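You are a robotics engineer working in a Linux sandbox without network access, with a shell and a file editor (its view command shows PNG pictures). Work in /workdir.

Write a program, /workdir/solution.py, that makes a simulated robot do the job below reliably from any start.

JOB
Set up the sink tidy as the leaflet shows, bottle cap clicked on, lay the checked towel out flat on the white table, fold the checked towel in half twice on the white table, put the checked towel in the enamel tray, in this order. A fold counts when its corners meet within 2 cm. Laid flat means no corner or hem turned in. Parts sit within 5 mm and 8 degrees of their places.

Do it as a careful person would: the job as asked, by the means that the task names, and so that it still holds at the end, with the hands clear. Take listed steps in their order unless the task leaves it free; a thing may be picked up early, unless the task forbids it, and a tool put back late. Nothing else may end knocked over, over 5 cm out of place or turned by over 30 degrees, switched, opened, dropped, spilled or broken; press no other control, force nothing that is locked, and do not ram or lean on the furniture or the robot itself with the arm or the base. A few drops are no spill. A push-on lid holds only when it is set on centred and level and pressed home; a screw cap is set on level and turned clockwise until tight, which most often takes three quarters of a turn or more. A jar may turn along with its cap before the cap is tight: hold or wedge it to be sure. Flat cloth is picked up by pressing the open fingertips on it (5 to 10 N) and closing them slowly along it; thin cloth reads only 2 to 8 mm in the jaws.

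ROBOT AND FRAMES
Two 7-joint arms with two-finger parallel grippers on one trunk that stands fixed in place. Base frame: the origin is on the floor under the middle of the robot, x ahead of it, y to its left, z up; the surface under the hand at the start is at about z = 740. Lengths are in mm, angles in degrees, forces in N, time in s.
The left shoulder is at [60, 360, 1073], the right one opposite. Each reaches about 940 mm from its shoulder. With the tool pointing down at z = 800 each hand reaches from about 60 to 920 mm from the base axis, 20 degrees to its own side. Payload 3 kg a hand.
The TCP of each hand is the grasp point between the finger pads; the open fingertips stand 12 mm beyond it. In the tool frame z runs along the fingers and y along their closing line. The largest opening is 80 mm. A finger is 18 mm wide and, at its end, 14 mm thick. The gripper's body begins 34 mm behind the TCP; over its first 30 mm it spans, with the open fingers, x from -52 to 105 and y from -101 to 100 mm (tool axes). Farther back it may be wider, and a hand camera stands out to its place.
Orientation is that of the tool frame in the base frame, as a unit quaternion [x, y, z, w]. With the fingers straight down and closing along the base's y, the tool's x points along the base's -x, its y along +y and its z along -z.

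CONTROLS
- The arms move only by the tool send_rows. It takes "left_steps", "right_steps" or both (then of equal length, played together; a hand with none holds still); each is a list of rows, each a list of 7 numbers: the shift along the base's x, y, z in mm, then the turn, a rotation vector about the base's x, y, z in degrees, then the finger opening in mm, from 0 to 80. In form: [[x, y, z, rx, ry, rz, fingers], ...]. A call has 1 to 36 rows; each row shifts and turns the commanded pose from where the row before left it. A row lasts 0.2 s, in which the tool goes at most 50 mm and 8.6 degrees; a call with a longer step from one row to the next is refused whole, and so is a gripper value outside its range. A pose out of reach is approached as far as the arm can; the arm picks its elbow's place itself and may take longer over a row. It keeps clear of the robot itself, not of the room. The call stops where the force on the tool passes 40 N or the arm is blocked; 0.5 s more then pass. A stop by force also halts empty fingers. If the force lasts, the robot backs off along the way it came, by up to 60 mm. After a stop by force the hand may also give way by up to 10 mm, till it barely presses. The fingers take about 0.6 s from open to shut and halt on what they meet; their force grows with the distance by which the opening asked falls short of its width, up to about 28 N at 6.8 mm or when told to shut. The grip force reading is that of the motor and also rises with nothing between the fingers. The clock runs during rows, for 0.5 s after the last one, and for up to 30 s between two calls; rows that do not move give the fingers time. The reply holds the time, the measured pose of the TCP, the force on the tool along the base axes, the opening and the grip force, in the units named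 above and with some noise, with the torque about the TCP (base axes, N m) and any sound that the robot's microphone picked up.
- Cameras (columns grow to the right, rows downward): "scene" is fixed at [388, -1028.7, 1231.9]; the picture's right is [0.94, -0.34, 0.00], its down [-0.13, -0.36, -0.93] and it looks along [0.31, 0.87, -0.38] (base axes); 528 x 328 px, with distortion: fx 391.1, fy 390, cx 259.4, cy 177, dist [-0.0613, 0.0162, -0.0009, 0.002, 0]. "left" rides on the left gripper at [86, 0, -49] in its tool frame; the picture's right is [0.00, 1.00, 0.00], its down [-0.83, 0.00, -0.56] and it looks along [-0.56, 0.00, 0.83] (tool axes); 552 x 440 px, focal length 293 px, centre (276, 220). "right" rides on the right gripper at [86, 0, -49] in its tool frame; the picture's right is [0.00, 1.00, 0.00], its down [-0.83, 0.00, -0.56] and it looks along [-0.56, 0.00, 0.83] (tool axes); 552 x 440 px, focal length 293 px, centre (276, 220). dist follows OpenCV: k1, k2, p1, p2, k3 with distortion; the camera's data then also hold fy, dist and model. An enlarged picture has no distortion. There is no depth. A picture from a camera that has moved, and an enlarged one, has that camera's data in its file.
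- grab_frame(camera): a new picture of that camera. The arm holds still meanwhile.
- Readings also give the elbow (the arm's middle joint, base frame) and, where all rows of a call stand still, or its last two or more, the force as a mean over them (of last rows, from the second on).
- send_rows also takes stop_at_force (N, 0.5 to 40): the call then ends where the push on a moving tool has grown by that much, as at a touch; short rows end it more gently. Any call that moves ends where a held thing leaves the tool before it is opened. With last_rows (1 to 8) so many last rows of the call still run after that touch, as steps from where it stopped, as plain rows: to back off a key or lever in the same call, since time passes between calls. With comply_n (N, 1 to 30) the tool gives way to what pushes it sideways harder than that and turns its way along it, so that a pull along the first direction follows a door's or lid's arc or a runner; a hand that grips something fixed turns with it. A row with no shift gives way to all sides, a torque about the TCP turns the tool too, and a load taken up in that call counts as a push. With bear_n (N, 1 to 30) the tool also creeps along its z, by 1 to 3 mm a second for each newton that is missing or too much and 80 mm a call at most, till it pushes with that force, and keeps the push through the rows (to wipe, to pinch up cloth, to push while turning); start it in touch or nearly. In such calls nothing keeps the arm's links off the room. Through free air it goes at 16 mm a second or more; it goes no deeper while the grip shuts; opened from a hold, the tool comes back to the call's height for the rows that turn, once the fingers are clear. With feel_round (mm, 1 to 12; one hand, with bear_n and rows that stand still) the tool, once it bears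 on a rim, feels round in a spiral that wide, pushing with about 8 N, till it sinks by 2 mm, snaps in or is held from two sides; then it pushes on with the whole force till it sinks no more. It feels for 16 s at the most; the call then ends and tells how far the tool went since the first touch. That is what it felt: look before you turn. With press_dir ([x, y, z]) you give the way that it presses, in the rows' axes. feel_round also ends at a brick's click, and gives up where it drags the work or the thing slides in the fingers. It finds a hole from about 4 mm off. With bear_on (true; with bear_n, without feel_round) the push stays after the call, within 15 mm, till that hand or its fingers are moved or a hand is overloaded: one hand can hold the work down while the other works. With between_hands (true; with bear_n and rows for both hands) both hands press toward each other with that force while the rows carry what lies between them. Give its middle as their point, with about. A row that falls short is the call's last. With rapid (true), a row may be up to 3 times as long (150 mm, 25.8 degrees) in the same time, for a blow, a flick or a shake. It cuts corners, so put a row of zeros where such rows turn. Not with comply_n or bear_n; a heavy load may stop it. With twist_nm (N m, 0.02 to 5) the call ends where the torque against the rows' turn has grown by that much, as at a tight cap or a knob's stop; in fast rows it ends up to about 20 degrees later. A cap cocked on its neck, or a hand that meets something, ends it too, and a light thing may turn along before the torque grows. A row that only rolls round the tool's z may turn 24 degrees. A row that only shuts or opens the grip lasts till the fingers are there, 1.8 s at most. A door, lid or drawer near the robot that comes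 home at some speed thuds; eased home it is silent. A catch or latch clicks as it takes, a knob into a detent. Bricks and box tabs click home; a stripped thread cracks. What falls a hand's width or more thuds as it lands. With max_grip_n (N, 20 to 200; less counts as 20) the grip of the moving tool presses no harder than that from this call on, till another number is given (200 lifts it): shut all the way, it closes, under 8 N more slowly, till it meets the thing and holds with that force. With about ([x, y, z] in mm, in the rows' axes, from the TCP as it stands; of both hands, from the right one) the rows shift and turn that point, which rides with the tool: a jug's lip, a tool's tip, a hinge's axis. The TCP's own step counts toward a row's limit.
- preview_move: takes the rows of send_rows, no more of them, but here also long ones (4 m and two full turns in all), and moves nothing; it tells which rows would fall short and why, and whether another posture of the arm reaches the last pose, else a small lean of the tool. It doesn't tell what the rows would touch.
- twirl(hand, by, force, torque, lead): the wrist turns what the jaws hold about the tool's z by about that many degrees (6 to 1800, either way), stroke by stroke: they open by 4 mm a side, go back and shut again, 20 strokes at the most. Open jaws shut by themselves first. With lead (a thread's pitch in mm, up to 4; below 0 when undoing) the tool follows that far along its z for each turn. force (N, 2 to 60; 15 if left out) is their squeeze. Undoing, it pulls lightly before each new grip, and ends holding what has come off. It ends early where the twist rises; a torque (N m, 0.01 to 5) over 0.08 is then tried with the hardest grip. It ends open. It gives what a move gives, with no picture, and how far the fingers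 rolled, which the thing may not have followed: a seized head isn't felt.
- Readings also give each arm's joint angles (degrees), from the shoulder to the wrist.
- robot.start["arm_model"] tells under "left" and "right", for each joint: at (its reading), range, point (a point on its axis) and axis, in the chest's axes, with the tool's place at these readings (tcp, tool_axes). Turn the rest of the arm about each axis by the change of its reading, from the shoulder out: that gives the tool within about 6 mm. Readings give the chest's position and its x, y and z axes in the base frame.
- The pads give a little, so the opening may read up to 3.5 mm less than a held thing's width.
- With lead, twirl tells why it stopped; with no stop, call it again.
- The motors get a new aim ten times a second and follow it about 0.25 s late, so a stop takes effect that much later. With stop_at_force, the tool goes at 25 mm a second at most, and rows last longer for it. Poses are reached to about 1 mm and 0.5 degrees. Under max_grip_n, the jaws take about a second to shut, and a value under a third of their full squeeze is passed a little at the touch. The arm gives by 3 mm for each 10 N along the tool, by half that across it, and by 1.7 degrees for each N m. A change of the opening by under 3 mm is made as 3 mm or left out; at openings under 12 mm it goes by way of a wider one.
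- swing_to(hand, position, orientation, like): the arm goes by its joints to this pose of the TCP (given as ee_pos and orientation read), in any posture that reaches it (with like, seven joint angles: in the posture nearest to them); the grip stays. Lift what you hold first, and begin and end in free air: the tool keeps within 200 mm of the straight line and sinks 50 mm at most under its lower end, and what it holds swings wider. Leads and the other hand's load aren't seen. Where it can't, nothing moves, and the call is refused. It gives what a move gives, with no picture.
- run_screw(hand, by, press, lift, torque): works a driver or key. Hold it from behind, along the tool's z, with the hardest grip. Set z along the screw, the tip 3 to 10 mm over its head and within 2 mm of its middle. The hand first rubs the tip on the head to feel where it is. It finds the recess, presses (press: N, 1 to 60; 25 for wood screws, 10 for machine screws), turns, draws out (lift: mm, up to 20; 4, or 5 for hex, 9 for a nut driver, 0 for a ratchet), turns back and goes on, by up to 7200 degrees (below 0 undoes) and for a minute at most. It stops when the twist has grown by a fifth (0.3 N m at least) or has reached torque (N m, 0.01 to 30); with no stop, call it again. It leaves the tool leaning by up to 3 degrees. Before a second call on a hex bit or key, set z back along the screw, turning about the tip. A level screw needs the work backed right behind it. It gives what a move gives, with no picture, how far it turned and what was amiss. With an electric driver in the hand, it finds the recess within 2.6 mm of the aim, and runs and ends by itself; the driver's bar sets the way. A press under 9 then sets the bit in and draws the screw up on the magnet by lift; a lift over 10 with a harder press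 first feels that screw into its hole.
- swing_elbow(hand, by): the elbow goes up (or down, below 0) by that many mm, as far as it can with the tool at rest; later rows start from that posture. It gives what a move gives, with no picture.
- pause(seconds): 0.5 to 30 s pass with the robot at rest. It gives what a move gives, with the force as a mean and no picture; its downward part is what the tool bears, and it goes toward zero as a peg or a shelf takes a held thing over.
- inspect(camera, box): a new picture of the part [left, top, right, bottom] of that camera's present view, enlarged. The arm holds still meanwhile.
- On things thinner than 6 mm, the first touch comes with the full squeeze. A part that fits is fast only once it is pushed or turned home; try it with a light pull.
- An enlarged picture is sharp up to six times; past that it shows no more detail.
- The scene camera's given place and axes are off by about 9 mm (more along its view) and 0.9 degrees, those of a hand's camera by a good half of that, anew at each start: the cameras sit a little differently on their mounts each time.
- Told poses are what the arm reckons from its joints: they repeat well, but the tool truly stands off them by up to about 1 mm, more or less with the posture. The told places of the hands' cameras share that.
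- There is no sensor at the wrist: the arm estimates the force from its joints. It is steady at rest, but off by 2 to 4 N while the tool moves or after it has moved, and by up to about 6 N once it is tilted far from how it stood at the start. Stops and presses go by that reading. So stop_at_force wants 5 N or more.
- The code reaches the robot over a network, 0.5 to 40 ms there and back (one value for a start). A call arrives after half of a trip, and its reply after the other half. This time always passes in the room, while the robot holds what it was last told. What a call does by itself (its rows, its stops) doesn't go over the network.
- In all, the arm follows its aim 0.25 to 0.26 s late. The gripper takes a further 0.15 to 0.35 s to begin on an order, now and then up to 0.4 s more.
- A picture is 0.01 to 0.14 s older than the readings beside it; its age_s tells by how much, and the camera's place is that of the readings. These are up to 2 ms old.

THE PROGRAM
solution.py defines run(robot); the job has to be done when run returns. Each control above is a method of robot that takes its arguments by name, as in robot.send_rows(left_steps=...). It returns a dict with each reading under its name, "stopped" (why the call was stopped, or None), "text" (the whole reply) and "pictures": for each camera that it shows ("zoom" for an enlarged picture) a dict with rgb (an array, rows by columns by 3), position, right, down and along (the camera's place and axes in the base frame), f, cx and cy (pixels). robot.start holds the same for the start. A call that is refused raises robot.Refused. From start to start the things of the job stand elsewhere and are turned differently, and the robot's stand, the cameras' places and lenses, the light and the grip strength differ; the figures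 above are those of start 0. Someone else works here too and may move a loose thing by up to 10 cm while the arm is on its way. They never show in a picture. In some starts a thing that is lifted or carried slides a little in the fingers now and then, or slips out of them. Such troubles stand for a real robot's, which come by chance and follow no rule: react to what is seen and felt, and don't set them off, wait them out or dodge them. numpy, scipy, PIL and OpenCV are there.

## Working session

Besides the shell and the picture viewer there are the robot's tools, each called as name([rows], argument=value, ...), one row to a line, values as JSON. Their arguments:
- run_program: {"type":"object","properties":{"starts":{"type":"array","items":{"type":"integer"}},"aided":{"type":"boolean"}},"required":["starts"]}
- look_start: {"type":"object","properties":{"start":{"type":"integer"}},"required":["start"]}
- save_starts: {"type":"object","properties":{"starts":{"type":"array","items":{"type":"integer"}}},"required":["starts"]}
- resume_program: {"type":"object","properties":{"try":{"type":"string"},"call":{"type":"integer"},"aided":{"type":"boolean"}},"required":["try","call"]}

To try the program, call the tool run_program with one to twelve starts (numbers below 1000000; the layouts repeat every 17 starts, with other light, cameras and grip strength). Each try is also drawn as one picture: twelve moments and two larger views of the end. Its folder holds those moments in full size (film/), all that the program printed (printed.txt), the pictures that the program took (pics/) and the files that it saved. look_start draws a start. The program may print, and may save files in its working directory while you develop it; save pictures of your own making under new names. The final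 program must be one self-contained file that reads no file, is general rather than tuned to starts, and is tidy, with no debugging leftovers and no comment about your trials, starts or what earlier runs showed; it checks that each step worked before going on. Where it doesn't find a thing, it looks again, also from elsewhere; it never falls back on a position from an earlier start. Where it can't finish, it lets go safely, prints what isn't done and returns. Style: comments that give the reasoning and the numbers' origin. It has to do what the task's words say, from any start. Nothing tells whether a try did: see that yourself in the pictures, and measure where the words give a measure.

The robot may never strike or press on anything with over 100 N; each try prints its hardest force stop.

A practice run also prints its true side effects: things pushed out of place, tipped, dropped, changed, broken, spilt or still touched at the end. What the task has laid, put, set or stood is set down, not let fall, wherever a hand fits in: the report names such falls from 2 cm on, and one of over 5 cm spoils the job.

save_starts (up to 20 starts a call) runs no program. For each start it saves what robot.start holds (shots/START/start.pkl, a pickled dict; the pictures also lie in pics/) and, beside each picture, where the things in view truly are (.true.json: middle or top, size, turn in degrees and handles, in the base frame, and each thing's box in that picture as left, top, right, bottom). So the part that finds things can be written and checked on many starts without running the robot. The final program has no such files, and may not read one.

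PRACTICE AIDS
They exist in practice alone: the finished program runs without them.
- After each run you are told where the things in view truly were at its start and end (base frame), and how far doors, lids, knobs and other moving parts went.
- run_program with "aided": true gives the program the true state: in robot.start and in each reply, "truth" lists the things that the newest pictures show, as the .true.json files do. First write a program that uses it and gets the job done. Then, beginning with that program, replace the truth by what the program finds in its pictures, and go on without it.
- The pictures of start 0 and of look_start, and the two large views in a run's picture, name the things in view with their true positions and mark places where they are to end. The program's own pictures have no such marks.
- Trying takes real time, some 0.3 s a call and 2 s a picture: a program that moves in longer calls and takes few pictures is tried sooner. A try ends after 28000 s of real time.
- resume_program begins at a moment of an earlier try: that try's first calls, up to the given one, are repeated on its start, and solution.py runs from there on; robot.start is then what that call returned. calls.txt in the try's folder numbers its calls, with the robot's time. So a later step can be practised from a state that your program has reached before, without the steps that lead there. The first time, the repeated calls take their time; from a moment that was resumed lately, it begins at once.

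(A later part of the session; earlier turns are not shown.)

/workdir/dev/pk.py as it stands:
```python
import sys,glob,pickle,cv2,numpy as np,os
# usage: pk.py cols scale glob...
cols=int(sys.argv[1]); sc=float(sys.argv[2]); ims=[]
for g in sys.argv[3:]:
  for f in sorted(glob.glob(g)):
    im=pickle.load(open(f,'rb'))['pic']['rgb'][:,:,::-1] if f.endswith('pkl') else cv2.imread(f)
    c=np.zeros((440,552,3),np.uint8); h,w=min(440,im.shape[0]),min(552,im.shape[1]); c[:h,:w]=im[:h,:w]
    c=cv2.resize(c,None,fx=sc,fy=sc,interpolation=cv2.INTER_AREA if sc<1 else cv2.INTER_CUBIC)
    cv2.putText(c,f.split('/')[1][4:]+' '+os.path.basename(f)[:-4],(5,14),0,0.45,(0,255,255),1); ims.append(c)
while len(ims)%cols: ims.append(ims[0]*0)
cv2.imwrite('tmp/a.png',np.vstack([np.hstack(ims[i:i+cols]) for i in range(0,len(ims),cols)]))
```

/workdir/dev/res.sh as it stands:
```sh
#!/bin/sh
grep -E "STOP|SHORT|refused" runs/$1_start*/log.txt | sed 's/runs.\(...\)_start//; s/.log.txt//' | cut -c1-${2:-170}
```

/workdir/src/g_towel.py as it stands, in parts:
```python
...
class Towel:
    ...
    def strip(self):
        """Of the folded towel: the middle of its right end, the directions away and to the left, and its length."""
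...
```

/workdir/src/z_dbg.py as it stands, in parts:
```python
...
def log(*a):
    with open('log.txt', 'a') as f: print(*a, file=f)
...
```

run_program(starts=[1,2,3,4,6,7,8,9,12,13,15,16], aided=true)

```text
start 1: the program ran to its end; ended at 335 s after 144 calls; force stops 0; side effects: none; picture: runs/047_start1/film.png
truly, at the start (base frame, mm): sink tidy middle [646.0, -353.0, 756.0], turned 104.0 degrees; dish sponge middle [804.0, -208.0, 769.0], turned 76.0 degrees; brush cup middle [484.0, -126.0, 773.0], turned 142.0 degrees; pot brush middle [471.0, -431.0, 790.0], turned -110.0 degrees; soap bottle middle [797.0, -317.0, 797.0], turned 29.0 degrees; bottle cap middle [691.0, -201.0, 753.0], turned 121.0 degrees; checked towel middle [659.0, 128.0, 753.0], its own corners [[506.0, 11.0, 741.0], [832.0, 25.0, 741.0], [812.0, 240.0, 743.0], [484.0, 232.0, 741.0]], 39% lying open; white table top [775.0, 70.0, 740.0], turned 90.0 degrees; towel tray top [650.0, 488.0, 744.0], turned -78.0 degrees; enamel tray middle [650.0, 488.0, 754.0], turned -78.0 degrees
truly, at the end (base frame, mm): sink tidy middle [646.0, -353.0, 756.0], turned 104.0 degrees; dish sponge middle [804.0, -208.0, 769.0], turned 76.0 degrees; brush cup middle [484.0, -126.0, 773.0], turned 142.0 degrees; pot brush middle [471.0, -431.0, 790.0], turned -110.0 degrees; soap bottle middle [797.0, -317.0, 797.0], turned 29.0 degrees; bottle cap middle [691.0, -201.0, 753.0], turned 121.0 degrees; checked towel middle [542.0, 471.0, 749.0], its own corners [[467.0, 348.0, 747.0], [465.0, 337.0, 745.0], [473.0, 348.0, 756.0], [476.0, 334.0, 751.0]], 26% lying open; white table top [775.0, 70.0, 740.0], turned 90.0 degrees; towel tray top [542.0, 482.0,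 744.0], turned -1.0 degrees; enamel tray middle [542.0, 482.0, 754.0], turned -1.0 degrees
flat [356, 515, 353, 513] 745.0; True F1 [-3  7] [5 8]; 
50 -8 sw0 m1 [7.2, 6.5] opened [[10, 45, 21], [9, 22, 25]]  [[9, -12, 13], [11, -24, 8]]  [[9, -13, 11], [11, -24, 6]]  [[9, -13, 11], [11, -24, 6]] fold2 27 [[3, -6], [8, -13], [10, -24]]; loaded 17 [[2, 11], [8, 11], [11, -3]];

start 2: the program ran to its end; ended at 333 s after 142 calls; force stops 0; side effects: none; picture: runs/047_start2/film.png
truly, at the start (base frame, mm): sink tidy middle [609.0, -203.0, 756.0], turned 89.0 degrees; dish sponge middle [761.0, -268.0, 769.0], turned 138.0 degrees; brush cup middle [544.0, -384.0, 773.0], turned -134.0 degrees; pot brush middle [626.0, -448.0, 790.0], turned -7.0 degrees; soap bottle middle [770.0, -157.0, 797.0], turned -179.0 degrees; bottle cap middle [458.0, -405.0, 753.0], turned -19.0 degrees; checked towel middle [654.0, 69.0, 753.0], its own corners [[467.0, 23.0, 741.0], [771.0, -95.0, 741.0], [839.0, 110.0, 742.0], [535.0, 234.0, 741.0]], 40% lying open; white table top [775.0, 70.0, 740.0], turned 90.0 degrees; towel tray top [747.0, 500.0, 744.0], turned -79.0 degrees
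truly, at the end (base frame, mm): sink tidy middle [609.0, -203.0, 756.0], turned 89.0 degrees; dish sponge middle [761.0, -268.0, 769.0], turned 138.0 degrees; brush cup middle [544.0, -384.0, 773.0], turned -134.0 degrees; pot brush middle [626.0, -448.0, 790.0], turned -7.0 degrees; soap bottle middle [770.0, -157.0, 797.0], turned -179.0 degrees; bottle cap middle [458.0, -405.0, 753.0], turned -19.0 degrees; checked towel middle [528.0, 449.0, 748.0], its own corners [[439.0, 337.0, 747.0], [436.0, 340.0, 745.0], [443.0, 323.0, 751.0], [441.0, 315.0, 745.0]], 27% lying open; white table top [775.0, 70.0, 740.0], turned 90.0 degrees; towel tray top [537.0, 464.0, 744.0], turned -1.0 degrees; enamel tray middle [537.0, 464.0, 754.0], turned -1.0 degrees
flat [355, 515, 352, 513] 745.0; True F1 [-3  6] [4 8]; 
40 -8 sw0 m1 [8.6, 6.2] opened [[32, 58, 5], [14, -26, 10]]  [[13, -23, 14], [8, -27, 4]]  [[12, -23, 12], [8, -27, 4]]  [[11, -24, 4], [8, -27, 0]] fold2 28 [[3, -6], [11, -24], [8, -27]]; loaded 25 [[3, -3], [7, -17], [5, -25]];

start 3: the program ran to its end; ended at 326 s after 138 calls; force stops 0; side effects: none; picture: runs/047_start3/film.png
truly, at the start (base frame, mm): sink tidy middle [547.0, -189.0, 756.0], turned -180.0 degrees; dish sponge middle [768.0, -227.0, 769.0], turned 130.0 degrees; brush cup middle [463.0, -427.0, 773.0], turned 123.0 degrees; pot brush middle [809.0, -451.0, 790.0], turned 165.0 degrees; soap bottle middle [595.0, -325.0, 797.0], turned 81.0 degrees; bottle cap middle [475.0, -540.0, 753.0], turned -65.0 degrees; checked towel middle [700.0, 41.0, 753.0], its own corners [[542.0, -70.0, 741.0], [868.0, -70.0, 741.0], [861.0, 141.0, 743.0], [530.0, 152.0, 741.0]], 39% lying open; white table top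 [775.0, 20.0, 740.0], turned 90.0 degrees; towel tray top [685.0, 376.0, 744.0], turned -90.0 degrees; enamel tray middle [685.0, 376.0, 754.0], turned -90.0 degrees
truly, at the end (base frame, mm): sink tidy middle [547.0, -189.0, 756.0], turned -180.0 degrees; dish sponge middle [768.0, -227.0, 769.0], turned 130.0 degrees; brush cup middle [463.0, -427.0, 773.0], turned 123.0 degrees; pot brush middle [809.0, -451.0, 790.0], turned 165.0 degrees; soap bottle middle [595.0, -325.0, 797.0], turned 81.0 degrees; bottle cap middle [475.0, -540.0, 753.0], turned -65.0 degrees; checked towel middle [537.0, 448.0, 748.0], its own corners [[456.0, 330.0, 747.0], [454.0, 334.0, 745.0], [464.0, 315.0, 747.0], [467.0, 304.0, 746.0]], 27% lying open; white table top [775.0, 20.0, 740.0], turned 90.0 degrees; towel tray top [542.0, 457.0, 744.0], turned -1.0 degrees; enamel tray middle [542.0, 457.0, 754.0], turned -1.0 degrees
flat [354, 514, 352, 511] 745.0; True F1 [-2  6] [4 7]; 
50 -8 sw1 m1 [5.4, 4.1] opened [[6, -15, 4], [11, -33, 4]]  [[5, -20, 4], [11, -33, 5]]  [[6, -26, 3], [11, -34, 2]]  [[7, -26, 3], [11, -35, 2]] fold2 37 [[2, -7], [7, -26], [11, -35]]; loaded 33 [[2, -4], [10, -19], [13, -30]];

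start 4: the program ran to its end; ended at 304 s after 129 calls; force stops 0; side effects: none; picture: runs/047_start4/film.png
truly, at the start (base frame, mm): sink tidy middle [568.0, -382.0, 756.0], turned -89.0 degrees; dish sponge middle [447.0, -419.0, 769.0], turned 113.0 degrees; brush cup middle [608.0, -208.0, 773.0], turned 59.0 degrees; pot brush middle [591.0, -505.0, 790.0], turned 111.0 degrees; soap bottle middle [777.0, -445.0, 797.0], turned -57.0 degrees; bottle cap middle [786.0, -341.0, 753.0], turned 35.0 degrees; checked towel middle [617.0, 6.0, 753.0], its own corners [[466.0, -114.0, 741.0], [791.0, -97.0, 741.0], [768.0, 119.0, 743.0], [440.0, 108.0, 741.0]], 40% lying open; white table top [775.0, 20.0, 740.0], turned 90.0 degrees; towel tray top [621.0, 330.0, 744.0], turned -92.0 degrees; enamel tray middle [621.0, 330.0, 754.0], turned -92.0 degrees
truly, at the end (base frame, mm): sink tidy middle [568.0, -382.0, 756.0], turned -89.0 degrees; dish sponge middle [447.0, -419.0, 769.0], turned 113.0 degrees; brush cup middle [608.0, -208.0, 773.0], turned 59.0 degrees; pot brush middle [591.0, -505.0, 790.0], turned 111.0 degrees; soap bottle middle [777.0, -445.0, 797.0], turned -57.0 degrees; bottle cap middle [786.0, -341.0, 753.0], turned 35.0 degrees; checked towel middle [528.0, 359.0, 748.0], its own corners [[453.0, 250.0, 746.0], [452.0, 250.0, 745.0], [448.0, 220.0, 747.0], [446.0, 217.0, 745.0]], 29% lying open; white table top [775.0, 20.0, 740.0], turned 90.0 degrees; towel tray top [536.0, 369.0, 744.0], turned 0.0 degrees; enamel tray middle [536.0, 369.0, 754.0], turned 0.0 degrees
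flat [356, 516, 352, 511] 746.0; True F1 [-4  6] [3 7]; 
40 -8 sw1 m1 [8.8, 6.3] opened [[4, 64, 8], [19, 42, 11]]  [[-9, -34, 3], [-10, -39, 2]]  [[-9, -36, 2], [-10, -39, 0]]  [[-9, -36, 2], [-10, -39, 0]] fold2 40 [[3, -6], [-9, -36], [-10, -39]]; loaded 34 [[1, 0], [-4, -30], [-6, -33]];

start 6: the program ran to its end; ended at 360 s after 153 calls; force stops 0; side effects: none; picture: runs/047_start6/film.png
truly, at the start (base frame, mm): sink tidy middle [513.0, -355.0, 756.0], turned 58.0 degrees; dish sponge middle [580.0, -150.0, 769.0], turned -112.0 degrees; brush cup middle [467.0, -193.0, 773.0], turned 142.0 degrees; pot brush middle [305.0, -273.0, 790.0], turned 16.0 degrees; soap bottle middle [678.0, -315.0, 797.0], turned 2.0 degrees; bottle cap middle [367.0, -187.0, 753.0], turned -106.0 degrees; checked towel middle [499.0, 157.0, 751.0], its own corners [[341.0, 42.0, 741.0], [667.0, 41.0, 741.0], [658.0, 255.0, 741.0], [327.0, 261.0, 741.0]], 43% lying open; white table top [625.0, 70.0, 740.0], turned 90.0 degrees; towel tray top [478.0, 461.0, 744.0], turned -69.0 degrees; sink tidy leaflet middle [842.0, -181.0, 873.0], turned -84.0 degrees; enamel tray middle [478.0, 461.0, 754.0], turned -69.0 degrees
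truly, at the end (base frame, mm): sink tidy middle [513.0, -355.0, 756.0], turned 58.0 degrees; dish sponge middle [580.0, -150.0, 769.0], turned -112.0 degrees; brush cup middle [467.0, -193.0, 773.0], turned 142.0 degrees; pot brush middle [305.0, -273.0, 790.0], turned 16.0 degrees; soap bottle middle [678.0, -315.0, 797.0], turned 2.0 degrees; bottle cap middle [367.0, -187.0, 753.0], turned -106.0 degrees; checked towel middle [464.0, 442.0, 749.0], its own corners [[394.0, 325.0, 747.0], [394.0, 315.0, 745.0], [388.0, 313.0, 745.0], [414.0, 301.0, 758.0]], 27% lying open; white table top [625.0, 70.0, 740.0], turned 90.0 degrees; towel tray top [466.0, 457.0, 744.0], turned 0.0 degrees; enamel tray middle [466.0, 457.0, 754.0], turned 0.0 degrees
flat [352, 514, 315, 514] 758.0; False F1 [ 1 -7] [-23  -7]; 
50 -8 sw0 m1 [3.4, 3.4] opened [[9, 103, 17], [20, 74, 12]]  [[3, 38, 14], [18, -25, 10]]  [[-2, -21, 2], [17, -26, 6]]  [[-4, -20, 0], [15, -26, 4]] fold2 36 [[0, 7], [-4, -20], [15, -26]]; loaded 33 [[0, 10], [-6, -2], [20, -14]];

start 7: the program ran to its end; ended at 320 s after 139 calls; force stops 0; side effects: none; picture: runs/047_start7/film.png
truly, at the start (base frame, mm): sink tidy middle [502.0, -379.0, 756.0], turned -31.0 degrees; dish sponge middle [674.0, -426.0, 769.0], turned 11.0 degrees; brush cup middle [532.0, -203.0, 773.0], turned -119.0 degrees; pot brush middle [433.0, -514.0, 790.0], turned 130.0 degrees; soap bottle middle [699.0, -209.0, 797.0], turned -104.0 degrees; bottle cap middle [743.0, -335.0, 753.0], turned -171.0 degrees; checked towel middle [579.0, 33.0, 753.0], its own corners [[400.0, -35.0, 741.0], [715.0, -116.0, 741.0], [758.0, 95.0, 746.0], [443.0, 183.0, 741.0]], 39% lying open; white table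 top [725.0, 20.0, 740.0], turned 90.0 degrees; towel tray top [568.0, 336.0, 744.0], turned -77.0 degrees; enamel tray middle [568.0, 336.0, 754.0], turned -77.0 degrees
truly, at the end (base frame, mm): sink tidy middle [502.0, -379.0, 756.0], turned -31.0 degrees; dish sponge middle [674.0, -426.0, 769.0], turned 11.0 degrees; brush cup middle [532.0, -203.0, 773.0], turned -119.0 degrees; pot brush middle [433.0, -514.0, 790.0], turned 130.0 degrees; soap bottle middle [702.0, -210.0, 797.0], turned -104.0 degrees; bottle cap middle [743.0, -335.0, 753.0], turned -171.0 degrees; checked towel middle [481.0, 349.0, 749.0], its own corners [[405.0, 220.0, 759.0], [402.0, 218.0, 758.0], [408.0, 235.0, 755.0], [407.0, 225.0, 757.0]], 25% lying open; white table top [725.0, 20.0, 740.0], turned 90.0 degrees; towel tray top [485.0, 375.0, 744.0], turned 0.0 degrees; enamel tray middle [485.0, 375.0, 754.0], turned 0.0 degrees
flat [355, 516, 352, 512] 746.0; True F1 [-2  3] [3 6]; 
40 -8 sw0 m1 [5.9, 5.7] opened [[6, 43, 38], [-4, 25, 39]]  [[-2, -10, 8], [-3, -19, 5]]  [[-1, -14, 6], [-2, -19, 4]]  [[0, -13, 7], [-2, -19, 5]] fold2 21 [[3, -3], [1, -13], [-1, -20]]; loaded 18 [[3, 2], [6, 17], [5, 7]];

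start 8: the program ran to its end; ended at 335 s after 153 calls; force stops 0; side effects: none; picture: runs/047_start8/film.png
truly, at the start (base frame, mm): sink tidy middle [617.0, -421.0, 756.0], turned -65.0 degrees; dish sponge middle [449.0, -502.0, 769.0], turned -77.0 degrees; brush cup middle [755.0, -194.0, 773.0], turned 9.0 degrees; pot brush middle [554.0, -262.0, 790.0], turned 135.0 degrees; soap bottle middle [860.0, -477.0, 797.0], turned -78.0 degrees; bottle cap middle [667.0, -173.0, 753.0], turned -171.0 degrees; checked towel middle [640.0, 93.0, 753.0], its own corners [[465.0, 13.0, 741.0], [785.0, -46.0, 741.0], [815.0, 166.0, 743.0], [493.0, 235.0, 741.0]], 39% lying open; white table top [775.0, 20.0, 740.0], turned 90.0 degrees; towel tray top [657.0, 356.0, 744.0], turned -101.0 degrees; enamel tray middle [657.0, 356.0, 754.0], turned -101.0 degrees
truly, at the end (base frame, mm): sink tidy middle [617.0, -421.0, 756.0], turned -65.0 degrees; dish sponge middle [449.0, -502.0, 769.0], turned -77.0 degrees; brush cup middle [755.0, -194.0, 773.0], turned 9.0 degrees; pot brush middle [554.0, -262.0, 790.0], turned 135.0 degrees; soap bottle middle [860.0, -477.0, 797.0], turned -78.0 degrees; bottle cap middle [667.0, -173.0, 753.0], turned -171.0 degrees; checked towel middle [535.0, 422.0, 749.0], its own corners [[451.0, 308.0, 747.0], [449.0, 311.0, 745.0], [455.0, 303.0, 768.0], [453.0, 300.0, 773.0]], 25% lying open; white table top [775.0, 20.0, 740.0], turned 90.0 degrees; towel tray top [540.0, 457.0, 744.0], turned 0.0 degrees; enamel tray middle [540.0, 457.0, 754.0], turned 0.0 degrees
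flat [355, 517, 353, 513] 745.0; True F1 [-3  6] [3 8]; 
50 -8 sw1 m2 [3.5, 3.3] opened [[8, 55, 7], [-2, 27, 29]]  [[3, 50, 7], [4, -6, 33]]  [[5, 52, 7], [5, -9, 34]]  [[15, 64, 7], [4, -31, 9]] fold2 96 [[3, -6], [15, 64], [4, -31]]; loaded 30 [[2, -3], [6, -8], [4, -11]];

start 9: the program ran to its end; ended at 304 s after 136 calls; force stops 0; side effects: none; picture: runs/047_start9/film.png
truly, at the start (base frame, mm): sink tidy middle [607.0, -199.0, 756.0], turned 22.0 degrees; dish sponge middle [711.0, -361.0, 769.0], turned 92.0 degrees; brush cup middle [454.0, -204.0, 773.0], turned 21.0 degrees; pot brush middle [613.0, -357.0, 790.0], turned 174.0 degrees; soap bottle middle [570.0, -459.0, 797.0], turned 115.0 degrees; bottle cap middle [339.0, -458.0, 753.0], turned 97.0 degrees; checked towel middle [565.0, 65.0, 753.0], its own corners [[374.0, 39.0, 741.0], [664.0, -111.0, 741.0], [754.0, 87.0, 743.0], [465.0, 242.0, 741.0]], 39% lying open; white table top [675.0, 20.0, 740.0], turned 90.0 degrees; towel tray top [630.0, 354.0, 744.0], turned -98.0 degrees; sink tidy leaflet middle [891.0, -318.0, 873.0], turned -80.0 degrees; enamel tray middle [630.0, 354.0, 754.0], turned -98.0 degrees
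truly, at the end (base frame, mm): sink tidy middle [607.0, -199.0, 756.0], turned 22.0 degrees; dish sponge middle [711.0, -361.0, 769.0], turned 92.0 degrees; brush cup middle [454.0, -204.0, 773.0], turned 21.0 degrees; pot brush middle [613.0, -357.0, 790.0], turned 174.0 degrees; soap bottle middle [570.0, -459.0, 797.0], turned 115.0 degrees; bottle cap middle [339.0, -458.0, 753.0], turned 97.0 degrees; checked towel middle [467.0, 355.0, 748.0], its own corners [[396.0, 237.0, 746.0], [393.0, 239.0, 745.0], [395.0, 226.0, 763.0], [391.0, 221.0, 766.0]], 27% lying open; white table top [675.0, 20.0, 740.0], turned 90.0 degrees; towel tray top [467.0, 378.0, 744.0], turned 1.0 degrees; enamel tray middle [467.0, 378.0, 754.0], turned 1.0 degrees
flat [354, 516, 353, 510] 746.0; True F1 [-2  6] [2 7]; 
40 -8 sw1 m2 [8.1, 5.3] opened [[3, -27, 2], [-8, -32, 0]]  [[3, -29, 2], [-9, -33, 0]]  [[2, -29, 2], [-8, -32, 0]]  [[1, -28, 2], [-9, -32, 0]] fold2 33 [[2, -5], [1, -28], [-9, -32]]; loaded 28 [[3, -2], [2, -13], [-2, -18]];

start 12: the program ran to its end; ended at 319 s after 145 calls; force stops 0; side effects: none; picture: runs/047_start12/film.png
truly, at the start (base frame, mm): sink tidy middle [569.0, -488.0, 756.0], turned 111.0 degrees; dish sponge middle [574.0, -193.0, 769.0], turned 39.0 degrees; brush cup middle [502.0, -340.0, 773.0], turned 87.0 degrees; pot brush middle [410.0, -201.0, 790.0], turned -48.0 degrees; soap bottle middle [622.0, -300.0, 797.0], turned -16.0 degrees; bottle cap middle [409.0, -362.0, 753.0], turned 29.0 degrees; checked towel middle [635.0, 89.0, 753.0], its own corners [[447.0, 47.0, 741.0], [748.0, -78.0, 741.0], [820.0, 126.0, 743.0], [520.0, 257.0, 741.0]], 40% lying open; white table top [725.0, 20.0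, 740.0], turned 90.0 degrees; towel tray top [602.0, 428.0, 744.0], turned -72.0 degrees; enamel tray middle [602.0, 428.0, 754.0], turned -72.0 degrees
truly, at the end (base frame, mm): sink tidy middle [569.0, -488.0, 756.0], turned 111.0 degrees; dish sponge middle [574.0, -193.0, 769.0], turned 39.0 degrees; brush cup middle [502.0, -340.0, 773.0], turned 87.0 degrees; pot brush middle [410.0, -201.0, 790.0], turned -48.0 degrees; soap bottle middle [622.0, -300.0, 797.0], turned -16.0 degrees; bottle cap middle [409.0, -362.0, 753.0], turned 29.0 degrees; checked towel middle [484.0, 380.0, 748.0], its own corners [[402.0, 260.0, 747.0], [399.0, 260.0, 745.0], [394.0, 266.0, 754.0], [392.0, 256.0, 750.0]], 27% lying open; white table top [725.0, 20.0, 740.0], turned 90.0 degrees; towel tray top [493.0, 394.0, 744.0], turned -1.0 degrees; enamel tray middle [493.0, 394.0, 754.0], turned -1.0 degrees
flat [353, 516, 354, 514] 745.0; True F1 [-2  3] [2 6]; 
50 -8 sw0 m2 [6.8, 6.6] opened [[2, 89, 7], [-3, 72, 9]]  [[-7, -2, 11], [-9, -10, 5]]  [[-9, -2, 10], [-10, -11, 5]]  [[-9, -2, 10], [-10, -10, 5]] fold2 15 [[1, -3], [-9, -2], [-10, -10]]; loaded 12 [[3, 0], [-5, 6], [-7, -4]];

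start 13: the program ran to its end; ended at 344 s after 165 calls; force stops 0; side effects: none; picture: runs/047_start13/film.png
truly, at the start (base frame, mm): sink tidy middle [422.0, -391.0, 756.0], turned -86.0 degrees; dish sponge middle [534.0, -273.0, 769.0], turned -12.0 degrees; brush cup middle [565.0, -406.0, 773.0], turned 86.0 degrees; pot brush middle [330.0, -244.0, 790.0], turned -163.0 degrees; soap bottle middle [418.0, -130.0, 797.0], turned 108.0 degrees; bottle cap middle [294.0, -412.0, 753.0], turned -124.0 degrees; checked towel middle [533.0, 79.0, 753.0], its own corners [[353.0, 10.0, 741.0], [668.0, -71.0, 741.0], [711.0, 141.0, 742.0], [395.0, 227.0, 741.0]], 39% lying open; white table top [625.0, 70.0, 740.0], turned 90.0 degrees; towel tray top [564.0, 404.0, 744.0], turned -69.0 degrees; enamel tray middle [564.0, 404.0, 754.0], turned -69.0 degrees; sink tidy leaflet middle [820.0, -266.0, 873.0], turned -98.0 degrees
truly, at the end (base frame, mm): sink tidy middle [422.0, -391.0, 756.0], turned -86.0 degrees; dish sponge middle [534.0, -273.0, 769.0], turned -12.0 degrees; brush cup middle [565.0, -406.0, 773.0], turned 86.0 degrees; pot brush middle [330.0, -244.0, 790.0], turned -163.0 degrees; soap bottle middle [418.0, -130.0, 797.0], turned 108.0 degrees; bottle cap middle [294.0, -412.0, 753.0], turned -124.0 degrees; checked towel middle [451.0, 459.0, 748.0], its own corners [[390.0, 349.0, 747.0], [355.0, 341.0, 745.0], [348.0, 336.0, 746.0], [385.0, 325.0, 746.0]], 29% lying open; white table top [625.0, 70.0, 740.0], turned 90.0 degrees; towel tray top [438.0, 472.0, 744.0], turned 0.0 degrees; enamel tray middle [438.0, 472.0, 754.0], turned 0.0 degrees; sink tidy leaflet middle [820.0, -266.0, 873.0],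 turned -98.0 degrees
flat [315, 515, 317, 512] 756.0; flat [315, 515, 317, 512] 756.0; False F1 [-34   2] [-31   5]; 
40 -8 sw0 m2 [10.4, 3.4] opened [[4, 66, -1], [39, 55, 22]]  [[-1, -26, 0], [34, -34, 0]]  [[-3, -26, 0], [33, -34, 0]]  [[-6, -25, 0], [31, -34, 0]] fold2 48 [[37, -3], [-6, -25], [31, -34]]; loaded 44 [[35, 8], [-7, -5], [30, -16]];

start 15: the program ran to its end; ended at 334 s after 147 calls; force stops 0; side effects: none; picture: runs/047_start15/film.png
truly, at the start (base frame, mm): sink tidy middle [461.0, -420.0, 756.0], turned -55.0 degrees; dish sponge middle [648.0, -459.0, 769.0], turned 70.0 degrees; brush cup middle [460.0, -197.0, 773.0], turned -39.0 degrees; pot brush middle [680.0, -266.0, 790.0], turned 75.0 degrees; soap bottle middle [771.0, -427.0, 797.0], turned -33.0 degrees; bottle cap middle [616.0, -207.0, 753.0], turned 78.0 degrees; checked towel middle [589.0, 123.0, 753.0], its own corners [[475.0, -31.0, 741.0], [784.0, 72.0, 741.0], [708.0, 272.0, 743.0], [391.0, 177.0, 741.0]], 39% lying open; white table top [725.0, 70.0, 740.0], turned 90.0 degrees; towel tray top [685.0, 453.0, 744.0], turned -88.0 degrees; enamel tray middle [685.0, 453.0, 754.0], turned -88.0 degrees
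truly, at the end (base frame, mm): sink tidy middle [461.0, -420.0, 756.0], turned -55.0 degrees; dish sponge middle [648.0, -459.0, 769.0], turned 70.0 degrees; brush cup middle [460.0, -197.0, 773.0], turned -39.0 degrees; pot brush middle [680.0, -266.0, 790.0], turned 75.0 degrees; soap bottle middle [771.0, -427.0, 797.0], turned -33.0 degrees; bottle cap middle [616.0, -207.0, 753.0], turned 78.0 degrees; checked towel middle [490.0, 384.0, 748.0], its own corners [[412.0, 260.0, 748.0], [409.0, 260.0, 746.0], [415.0, 260.0, 752.0], [415.0, 250.0, 750.0]], 26% lying open; white table top [725.0, 70.0, 740.0], turned 90.0 degrees; towel tray top [490.0, 399.0, 744.0], turned 0.0 degrees; enamel tray middle [490.0, 399.0, 754.0], turned 0.0 degrees
flat [355, 514, 352, 513] 745.0; True F1 [-3  5] [4 7]; 
50 -8 sw1 m2 [5.7, 3.2] opened [[4, -9, 7], [4, -21, 8]]  [[4, -9, 5], [4, -21, 5]]  [[4, -10, 5], [4, -22, 4]]  [[4, -9, 5], [4, -21, 4]] fold2 22 [[3, -6], [4, -9], [4, -21]]; loaded 12 [[3, 0], [6, 0], [6, -10]];

start 16: the program ran to its end; ended at 313 s after 134 calls; force stops 0; side effects: none; picture: runs/047_start16/film.png
truly, at the start (base frame, mm): sink tidy middle [671.0, -328.0, 756.0], turned -47.0 degrees; dish sponge middle [568.0, -133.0, 769.0], turned 110.0 degrees; brush cup middle [370.0, -210.0, 773.0], turned -44.0 degrees; pot brush middle [488.0, -375.0, 790.0], turned 40.0 degrees; soap bottle middle [521.0, -234.0, 797.0], turned 51.0 degrees; bottle cap middle [484.0, -457.0, 753.0], turned 135.0 degrees; checked towel middle [516.0, 81.0, 750.0], its own corners [[394.0, -72.0, 741.0], [709.0, 12.0, 741.0], [646.0, 216.0, 741.0], [323.0, 137.0, 741.0]], 44% lying open; white table top [675.0, 70.0, 740.0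], turned 90.0 degrees; towel tray top [510.0, 395.0, 744.0], turned -101.0 degrees; enamel tray middle [510.0, 395.0, 754.0], turned -101.0 degrees; sink tidy leaflet middle [910.0, -220.0, 873.0], turned -90.0 degrees
truly, at the end (base frame, mm): sink tidy middle [671.0, -328.0, 756.0], turned -47.0 degrees; dish sponge middle [568.0, -133.0, 769.0], turned 110.0 degrees; brush cup middle [370.0, -210.0, 773.0], turned -44.0 degrees; pot brush middle [488.0, -375.0, 790.0], turned 40.0 degrees; soap bottle middle [521.0, -234.0, 797.0], turned 51.0 degrees; bottle cap middle [484.0, -457.0, 753.0], turned 135.0 degrees; checked towel middle [466.0, 447.0, 748.0], its own corners [[377.0, 347.0, 748.0], [383.0, 329.0, 745.0], [382.0, 323.0, 754.0], [386.0, 310.0, 745.0]], 27% lying open; white table top [675.0, 70.0, 740.0], turned 90.0 degrees; towel tray top [472.0, 462.0, 744.0], turned 0.0 degrees; enamel tray middle [472.0, 462.0, 754.0], turned 0.0 degrees
flat [354, 514, 352, 509] 749.0; True F1 [-3  6] [4 6]; 
40 -8 sw1 m2 [8.6, 8.4] opened [[9, -9, 16], [34, -39, 0]]  [[9, -13, 16], [32, -41, 0]]  [[8, -18, 15], [30, -42, 0]]  [[9, -17, 16], [31, -42, 0]] fold2 52 [[2, -7], [9, -17], [31, -42]]; loaded 38 [[-6, 18], [-1, -6], [3, -19]];
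```

```bash
cd /workdir; for s in 1 3 6 8 12 15 2 4 7 9 13 16; do echo "s$s $(grep -E '   strip' runs/047_start$s/log.txt | cut -c9-60) $(grep -E 'towel (fold1|shut|placed)' runs/047_start$s/log.txt | sed 's/.*towel //; s/]] .*/]]/; s/ //g' | tr '\n' ' ') $(grep -A1 'towel fold2' runs/047_start$s/log.txt | tail -1 | cut -c9-45)"; done; python dev/pk.py 6 0.5 $(for s in 1 3 6 8 12 15; do echo runs/047_start$s/*_shut.pkl; done) $(for s in 1 3 6 8 12 15; do echo runs/047_start$s/*_opened.pkl; done) $(for s in 1 3 6 8 12 15; do ls runs/047_start$s/*_fold2.pkl | tail -1; done) $(for s in 1 3 6 8 12 15; do ls runs/047_start$s/*_loaded.pkl | tail -1; done)
```

```text
s1  [538.03469533  28.18904063] -0.6 514.024130712074 fold1[[454,20,743],[451,27,741],[456,544,743],[451,536,743]] shut[[453,25,743],[450,32,741],[476,537,748],[476,535,753]] placed[[453,26,743],[450,32,741],[459,80,757],[460,62,760]]   43047 24 True [172. 263.] 2 [[461, 1
s3  [539.02179628  -3.4874866 ] -0.3 515.0087039886272 fold1[[452,-9,742],[450,-3,741],[453,514,741],[449,507,742]] shut[[451,-7,742],[450,0,741],[472,509,741],[470,502,744]] placed[[452,-6,743],[450,0,741],[499,99,745],[458,66,775]]   44857 24 True [174. 274.] 3 [[461, -
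s6  [469.91753578  14.8231054 ] 0.6 507.0245092149983 fold1[[384,10,745],[385,3,742],[379,517,746],[402,524,742]] shut[[383,11,745],[384,4,742],[400,512,760],[424,502,755]] placed[[384,11,746],[385,4,742],[392,109,759],[416,94,769]]   47354 22 True [182. 279.] 3 [[384, -
s8  [535.01871369  46.67501338] -0.2 514.0038684574807 fold1[[450,41,743],[447,47,741],[451,563,741],[448,555,743]] shut[[450,44,743],[448,50,741],[477,555,741],[473,548,754]] placed[[450,44,743],[448,50,741],[455,119,748],[455,113,756]]   46088 19 True [192. 274.] 0 [[452, -
s12  [488.04442558 -44.81257493] -0.6 515.0241773843851 fold1[[402,-51,743],[400,-48,741],[405,470,741],[403,464,742]] shut[[402,-49,743],[400,-46,741],[424,461,741],[420,457,746]] placed[[402,-49,743],[400,-46,741],[411,40,748],[407,38,755]]   46315 24 True [185. 267.] 1 [[394, -
s15  [487.0389139  -32.48379325] -0.3 514.0086371644908 fold1[[402,-39,744],[399,-34,744],[402,484,741],[398,477,742]] shut[[401,-38,744],[398,-33,744],[422,475,741],[417,472,748]] placed[[401,-38,744],[398,-33,743],[400,36,750],[408,48,752]]   43577 24 True [182. 263.] 3 [[404, -
s2  [533.03623475   7.34870655] -0.4 513.0155036430592 fold1[[449,-1,742],[446,5,741],[450,523,741],[446,515,743]] shut[[448,0,742],[445,6,741],[466,517,750],[460,512,759]] placed[[448,2,742],[445,8,741],[475,75,746],[449,62,758]]   45264 24 True [188. 269.] 0 [[457, -
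s4  [538.96384284 -72.51362229] 0.3 515.0086871858425 fold1[[454,-79,743],[450,-73,743],[451,444,742],[448,437,742]] shut[[453,-78,743],[450,-71,743],[468,440,745],[466,430,768]] placed[[453,-78,743],[450,-71,742],[476,12,746],[473,7,780]]   48490 25 True [187. 282.] 0 [[442, -
s7  [486.95796756 -53.51269859] 0.3 512.0087039886272 fold1[[401,-61,744],[399,-58,741],[399,461,741],[396,455,742]] shut[[400,-60,744],[398,-57,741],[417,450,741],[411,449,753]] placed[[401,-60,745],[398,-57,741],[403,2,748],[401,4,753]]   43429 20 True [178. 270.] 5 [[414, -
s9  [473.89711306 -42.7010672 ] 0.9 514.0618918466143 fold1[[387,-51,742],[385,-45,741],[380,472,741],[378,465,742]] shut[[386,-49,742],[384,-44,741],[396,466,743],[395,451,776]] placed[[386,-49,742],[384,-44,741],[411,41,746],[408,37,784]]   48962 21 True [192. 285.] 4 [[387, -
s13  [439.95846145  25.65479886] 0.4 513.0155943048904 fold1[[397,22,742],[363,24,753],[364,541,743],[395,536,743]] shut[[396,23,742],[362,26,753],[390,526,775],[405,507,771]] placed[[395,24,742],[361,27,751],[379,106,757],[402,76,788]]   52052 25 True [199. 290.] 1 [[347, 4
s16  [474.95805143  25.48636094] 0.3 516.0086871858424 fold1[[389,18,744],[386,24,741],[384,540,741],[380,534,743]] shut[[388,22,744],[385,28,741],[398,535,746],[406,524,763]] placed[[387,22,744],[385,28,741],[415,115,747],[410,18,768]]   46007 22 True [191. 281.] -1 [[415, 
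```

View /workdir/tmp/a.png

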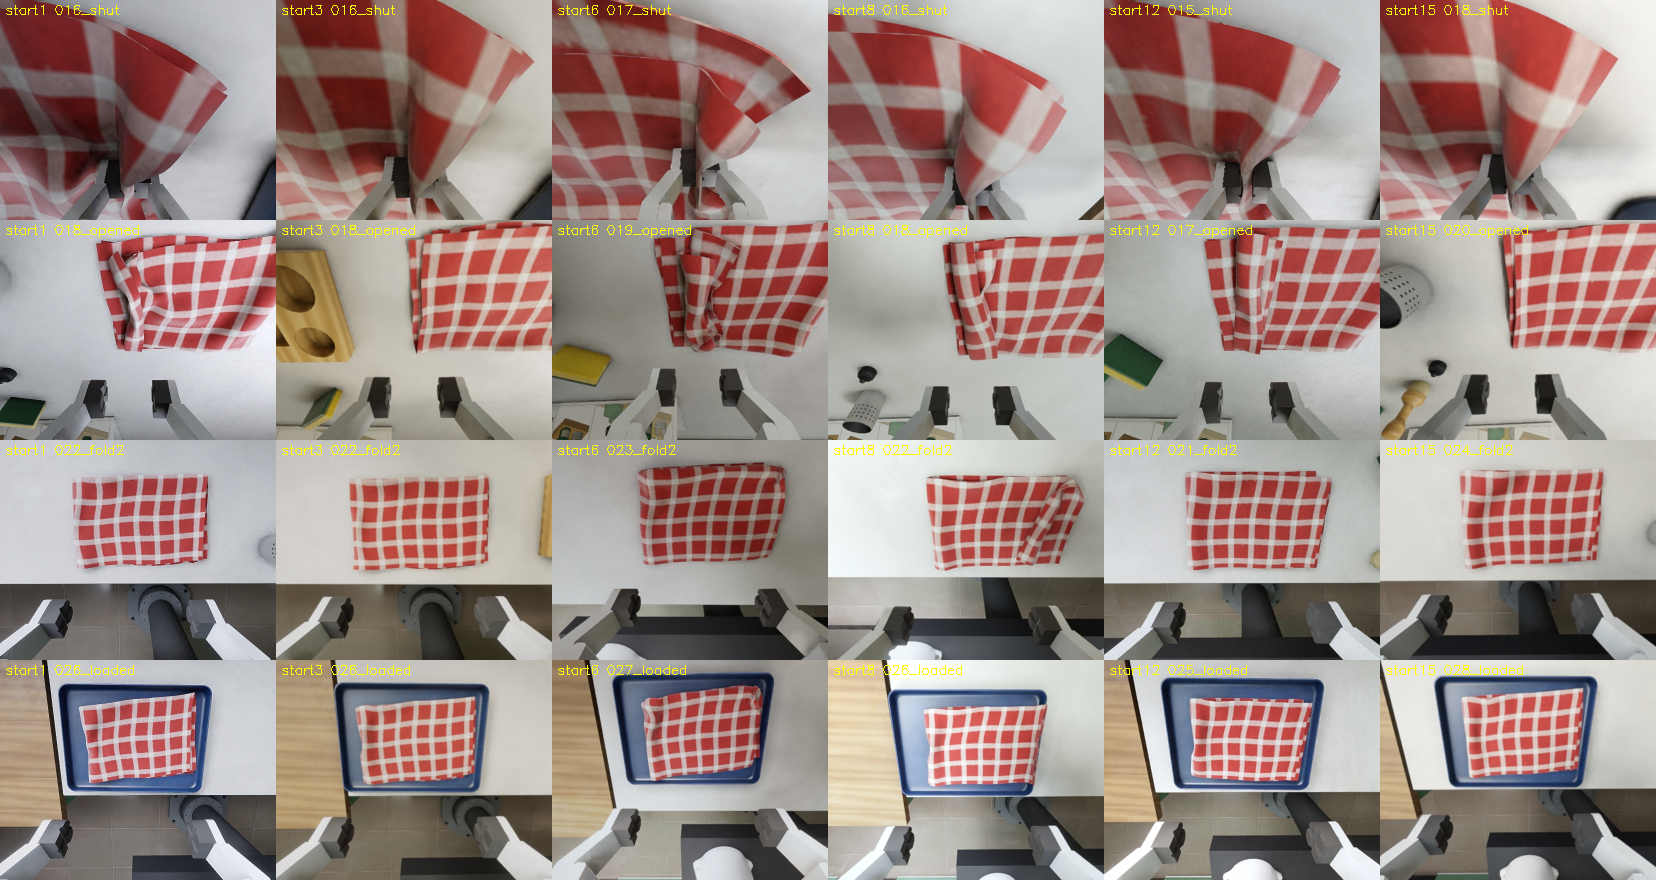

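```bash
cd /workdir && python - <<'E'
import re, numpy as np
for s in (1,2,3,4,6,7,8,9,12,13,15,16):
    L=open(f'runs/047_start{s}/log.txt').read().split('\n'); out=[]
    for l in L:
        m=re.search(r'towel (fold2|tube|dragged|loaded) (\[\[.*?\]\]) (\S+) .* w (\S+)',l)
        if m:
            c=np.array(eval(m.group(2))); out.append(f"{m.group(1)} {(c[2:].mean(0)-c[:2].mean(0)).round().astype(int).tolist()} z{c[:2,2].mean():.0f} w{m.group(4)}")
    print(s,' | '.join(out),[l.strip()[5:] for l in L if 'bear' in l][-1])
E
python dev/pk.py 6 0.5 $(for s in 1 7 13 2 3 12; do echo runs/047_start$s/*_tube.pkl; done) $(for s in 1 7 13 2 3 12; do echo runs/047_start$s/*_dragged.pkl; done)  $(for s in 1 7 13 2 3 12; do ls runs/047_start$s/*_loaded.pkl | tail -1; done) $(for s in 6 13; do echo runs/047_start$s/*_spread.pkl; ls runs/047_start$s/*_hung.pkl | tail -1;  ls runs/047_start$s/*_smooth.pkl | tail -1; done)
```

```text
1 fold2 [8, -16, 8] z742 w80.0 | tube [8, -14, 8] z742 w4.6 | dragged [8, -2, 8] z746 w4.4 | loaded [8, -2, 8] z746 w80.0 8 [[5.9], [7.5]] [751.9]
2 fold2 [8, -22, 1] z742 w80.0 | tube [8, -24, 1] z742 w7.8 | dragged [4, -19, 2] z746 w4.3 | loaded [4, -20, 2] z746 w80.0 8 [[3.9], [4.3], [7.3]] [750.8]
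3 fold2 [8, -27, 2] z742 w79.9 | tube [8, -27, 1] z742 w6.3 | dragged [10, -22, 0] z746 w4.3 | loaded [10, -22, 0] z746 w79.7 8 [[6.1]] [753.0]
4 fold2 [-11, -34, 1] z741 w80.1 | tube [-11, -34, 1] z741 w7.0 | dragged [-6, -32, 0] z746 w6.3 | loaded [-6, -32, 0] z746 w80.1 8 [[1.8], [3.9], [6.6]] [750.8]
6 fold2 [6, -26, 1] z742 w80.0 | tube [6, -26, 0] z742 w6.5 | dragged [7, -13, 6] z746 w3.8 | loaded [7, -13, 6] z746 w80.0 8 [[5.3], [7.4]] [751.9]
7 fold2 [-2, -15, 5] z742 w79.9 | tube [-3, -12, 4] z742 w8.4 | dragged [4, 12, -2] z758 w3.2 | loaded [4, 11, -2] z758 w79.7 8 [[9.9]] [753.0]
8 fold2 [8, 20, 6] z742 w80.0 | tube [8, 20, 6] z742 w7.7 | dragged [4, -8, 24] z746 w5.8 | loaded [4, -8, 24] z746 w79.6 8 [[4.0], [5.5], [7.1]] [750.8]
9 fold2 [-5, -28, 1] z741 w80.1 | tube [-4, -27, 1] z741 w3.6 | dragged [-2, -14, 19] z746 w3.6 | loaded [-2, -14, 19] z746 w79.8 8 [[6.5]] [753.0]
12 fold2 [-10, -4, 7] z742 w79.6 | tube [-10, -2, 6] z742 w6.2 | dragged [-8, 1, 6] z746 w4.1 | loaded [-8, 1, 6] z746 w80.0 8 [[4.3], [6.3]] [751.9]
13 fold2 [-6, -28, 0] z742 w80.1 | tube [-7, -28, 0] z742 w7.5 | dragged [-6, -15, 0] z746 w3.6 | loaded [-6, -14, 0] z746 w80.1 8 [[2.3], [3.9], [5.8], [10.8]] [749.7]
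15 fold2 [2, -12, 4] z744 w79.9 | tube [2, -13, 4] z744 w3.8 | dragged [4, -5, 4] z747 w3.8 | loaded [4, -5, 4] z747 w79.4 8 [[4.4], [6.3]] [751.9]
16 fold2 [19, -26, 8] z741 w79.9 | tube [19, -25, 8] z741 w7.0 | dragged [4, -22, 4] z746 w3.6 | loaded [4, -22, 3] z746 w79.9 8 [[6.0]] [753.0]
```

View /workdir/tmp/a.png

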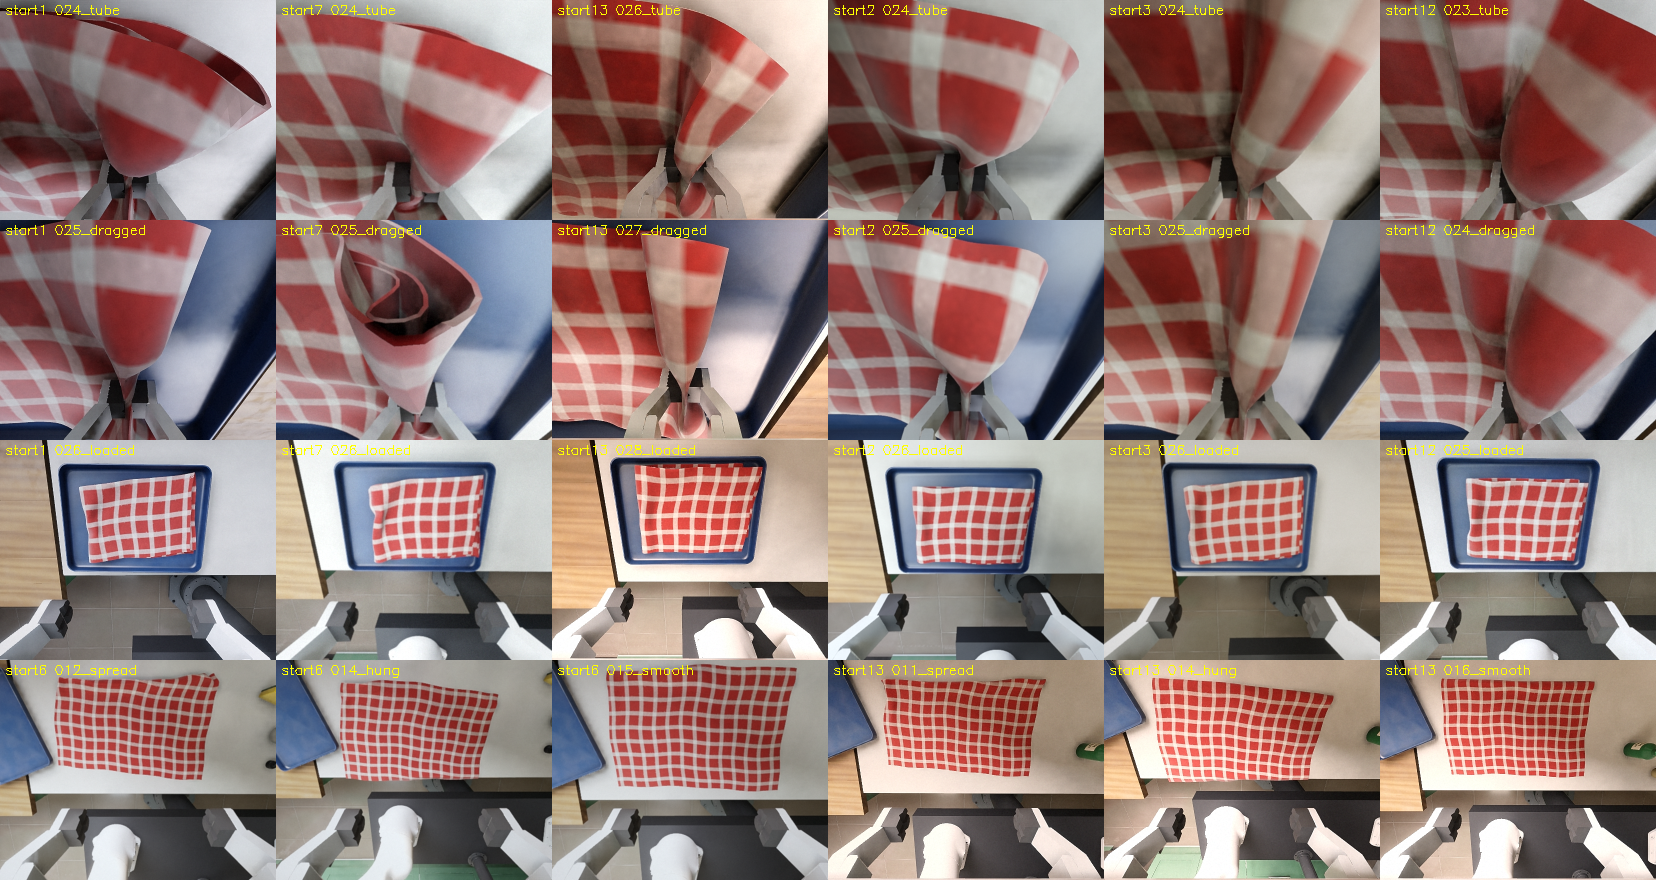

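```bash
cd /workdir && for s in 6 13; do echo start $s; grep -E "towel (spread|hung|smooth)|cloth|bear|STOP|SHORT|stretch|held|HOVER|swing" runs/047_start$s/log.txt | sed 's/sides.*spread/sp/' | cut -c1-170 | awk '/stretch/{p=1} p&&n++<13{print}'; done; grep mount runs/047_start{6,13}/log.txt; python dev/pk.py 3 1 $(for s in 6 13; do echo runs/047_start$s/*_spread.pkl; ls runs/047_start$s/*_hung.pkl | tail -1;  ls runs/047_start$s/*_smooth.pkl | tail -1; done)
```

```text
start 6
   stretch 234 [0.2, 1.3, 0.3, 3.2]
  [153] towel spread [[310, 47, 741], [654, 41, 741], [580, 521, 741], [362, 557, 741]] 760.0 0.86 sp 593 w 80.0 80.0
   cloth 152954 74 True [346. 519.] -5 [[312, 51], [635, 26], [642, 522], [366, 555]]
   bear 4.5 [[5.7, 2.1], [5.8, 4.5]] [752.9, 751.8]
  [177] towel hung [[244, 57, 688], [546, 25, 741], [564, 526, 741], [253, 567, 741]] 759.0 0.94 sp 616 w 80.0 80.0
   cloth 163403 88 False [347. 535.] -3 [[269, 53], [545, 27], [581, 533], [256, 567]]
  [179] towel hung [[244, 57, 688], [546, 25, 741], [564, 526, 741], [253, 567, 741]] 759.0 0.94 sp 616 w 80.0 80.0
   cloth 163881 76 True [348. 532.] -3 [[253, 57], [545, 28], [581, 532], [254, 567]]
   bear 4.5 [[5.0, 2.4], [4.4, 4.8]] [752.9, 751.8]
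  [206] towel smooth [[289, 28, 741], [641, 20, 741], [618, 533, 741], [303, 542, 741]] 758.0 0.99 sp 622 w 80.0 80.0
   cloth 175825 94 True [357. 527.] -2 [[292, 32], [638, 21], [636, 535], [307, 540]]
   bear 9 [[3.6, 4.1], [7.6, 5.5], [4.3, 7.5], [2.9, 7.5]] [749.4, 749.4]
   held [2.3, 2.3]
start 13
   stretch 246 [0.5, 0.7, 1.3, 0.8, 1.6, 5.1]
  [121] towel spread [[324, 55, 741], [625, 36, 741], [574, 542, 741], [363, 563, 741]] 761.0 0.83 sp 589 w 79.8 80.1
   cloth 147024 77 True [323. 521.] -2 [[323, 56], [638, 36], [624, 556], [354, 556]]
   bear 4.5 [[2.7, 0.5], [6.1, 3.2], [6.3, 5.0]] [751.8, 750.7]
  [144] towel hung [[254, 59, 690], [513, 38, 741], [553, 544, 741], [240, 568, 737]] 752.0 0.9 sp 596 w 79.8 79.8
   cloth 153349 90 False [328. 530.] -2 [[252, 53], [522, 36], [556, 548], [231, 562]]
  [146] towel hung [[254, 59, 690], [513, 38, 741], [553, 544, 741], [240, 568, 737]] 752.0 0.9 sp 596 w 79.8 79.8
   cloth 152278 90 False [327. 531.] -1 [[253, 55], [521, 35], [556, 548], [232, 562]]
  [148] towel hung [[254, 59, 690], [513, 38, 741], [553, 544, 741], [240, 568, 737]] 752.0 0.9 sp 596 w 79.8 79.8
   cloth 152711 88 False [327. 531.] -1 [[252, 57], [521, 35], [556, 548], [232, 562]]
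   bear 4.5 [[-0.6, -1.2], [0.4, 1.4], [3.1, 3.7], [6.1, 3.2]] [749.6, 750.7]
  [175] towel smooth [[315, 35, 741], [630, 33, 741], [637, 548, 741], [320, 547, 741]] 756.0 0.95 sp 606 w 80.1 80.1
   cloth 167017 93 False [334. 523.] 0 [[313, 38], [641, 36], [639, 550], [312, 539]]
runs/047_start6/log.txt:mount [-4.47  6.66 -2.32 -0.13 -0.25  0.19]
runs/047_start13/log.txt:mount [ 4.88 18.3  -5.22  0.51  0.37 -1.21]
```

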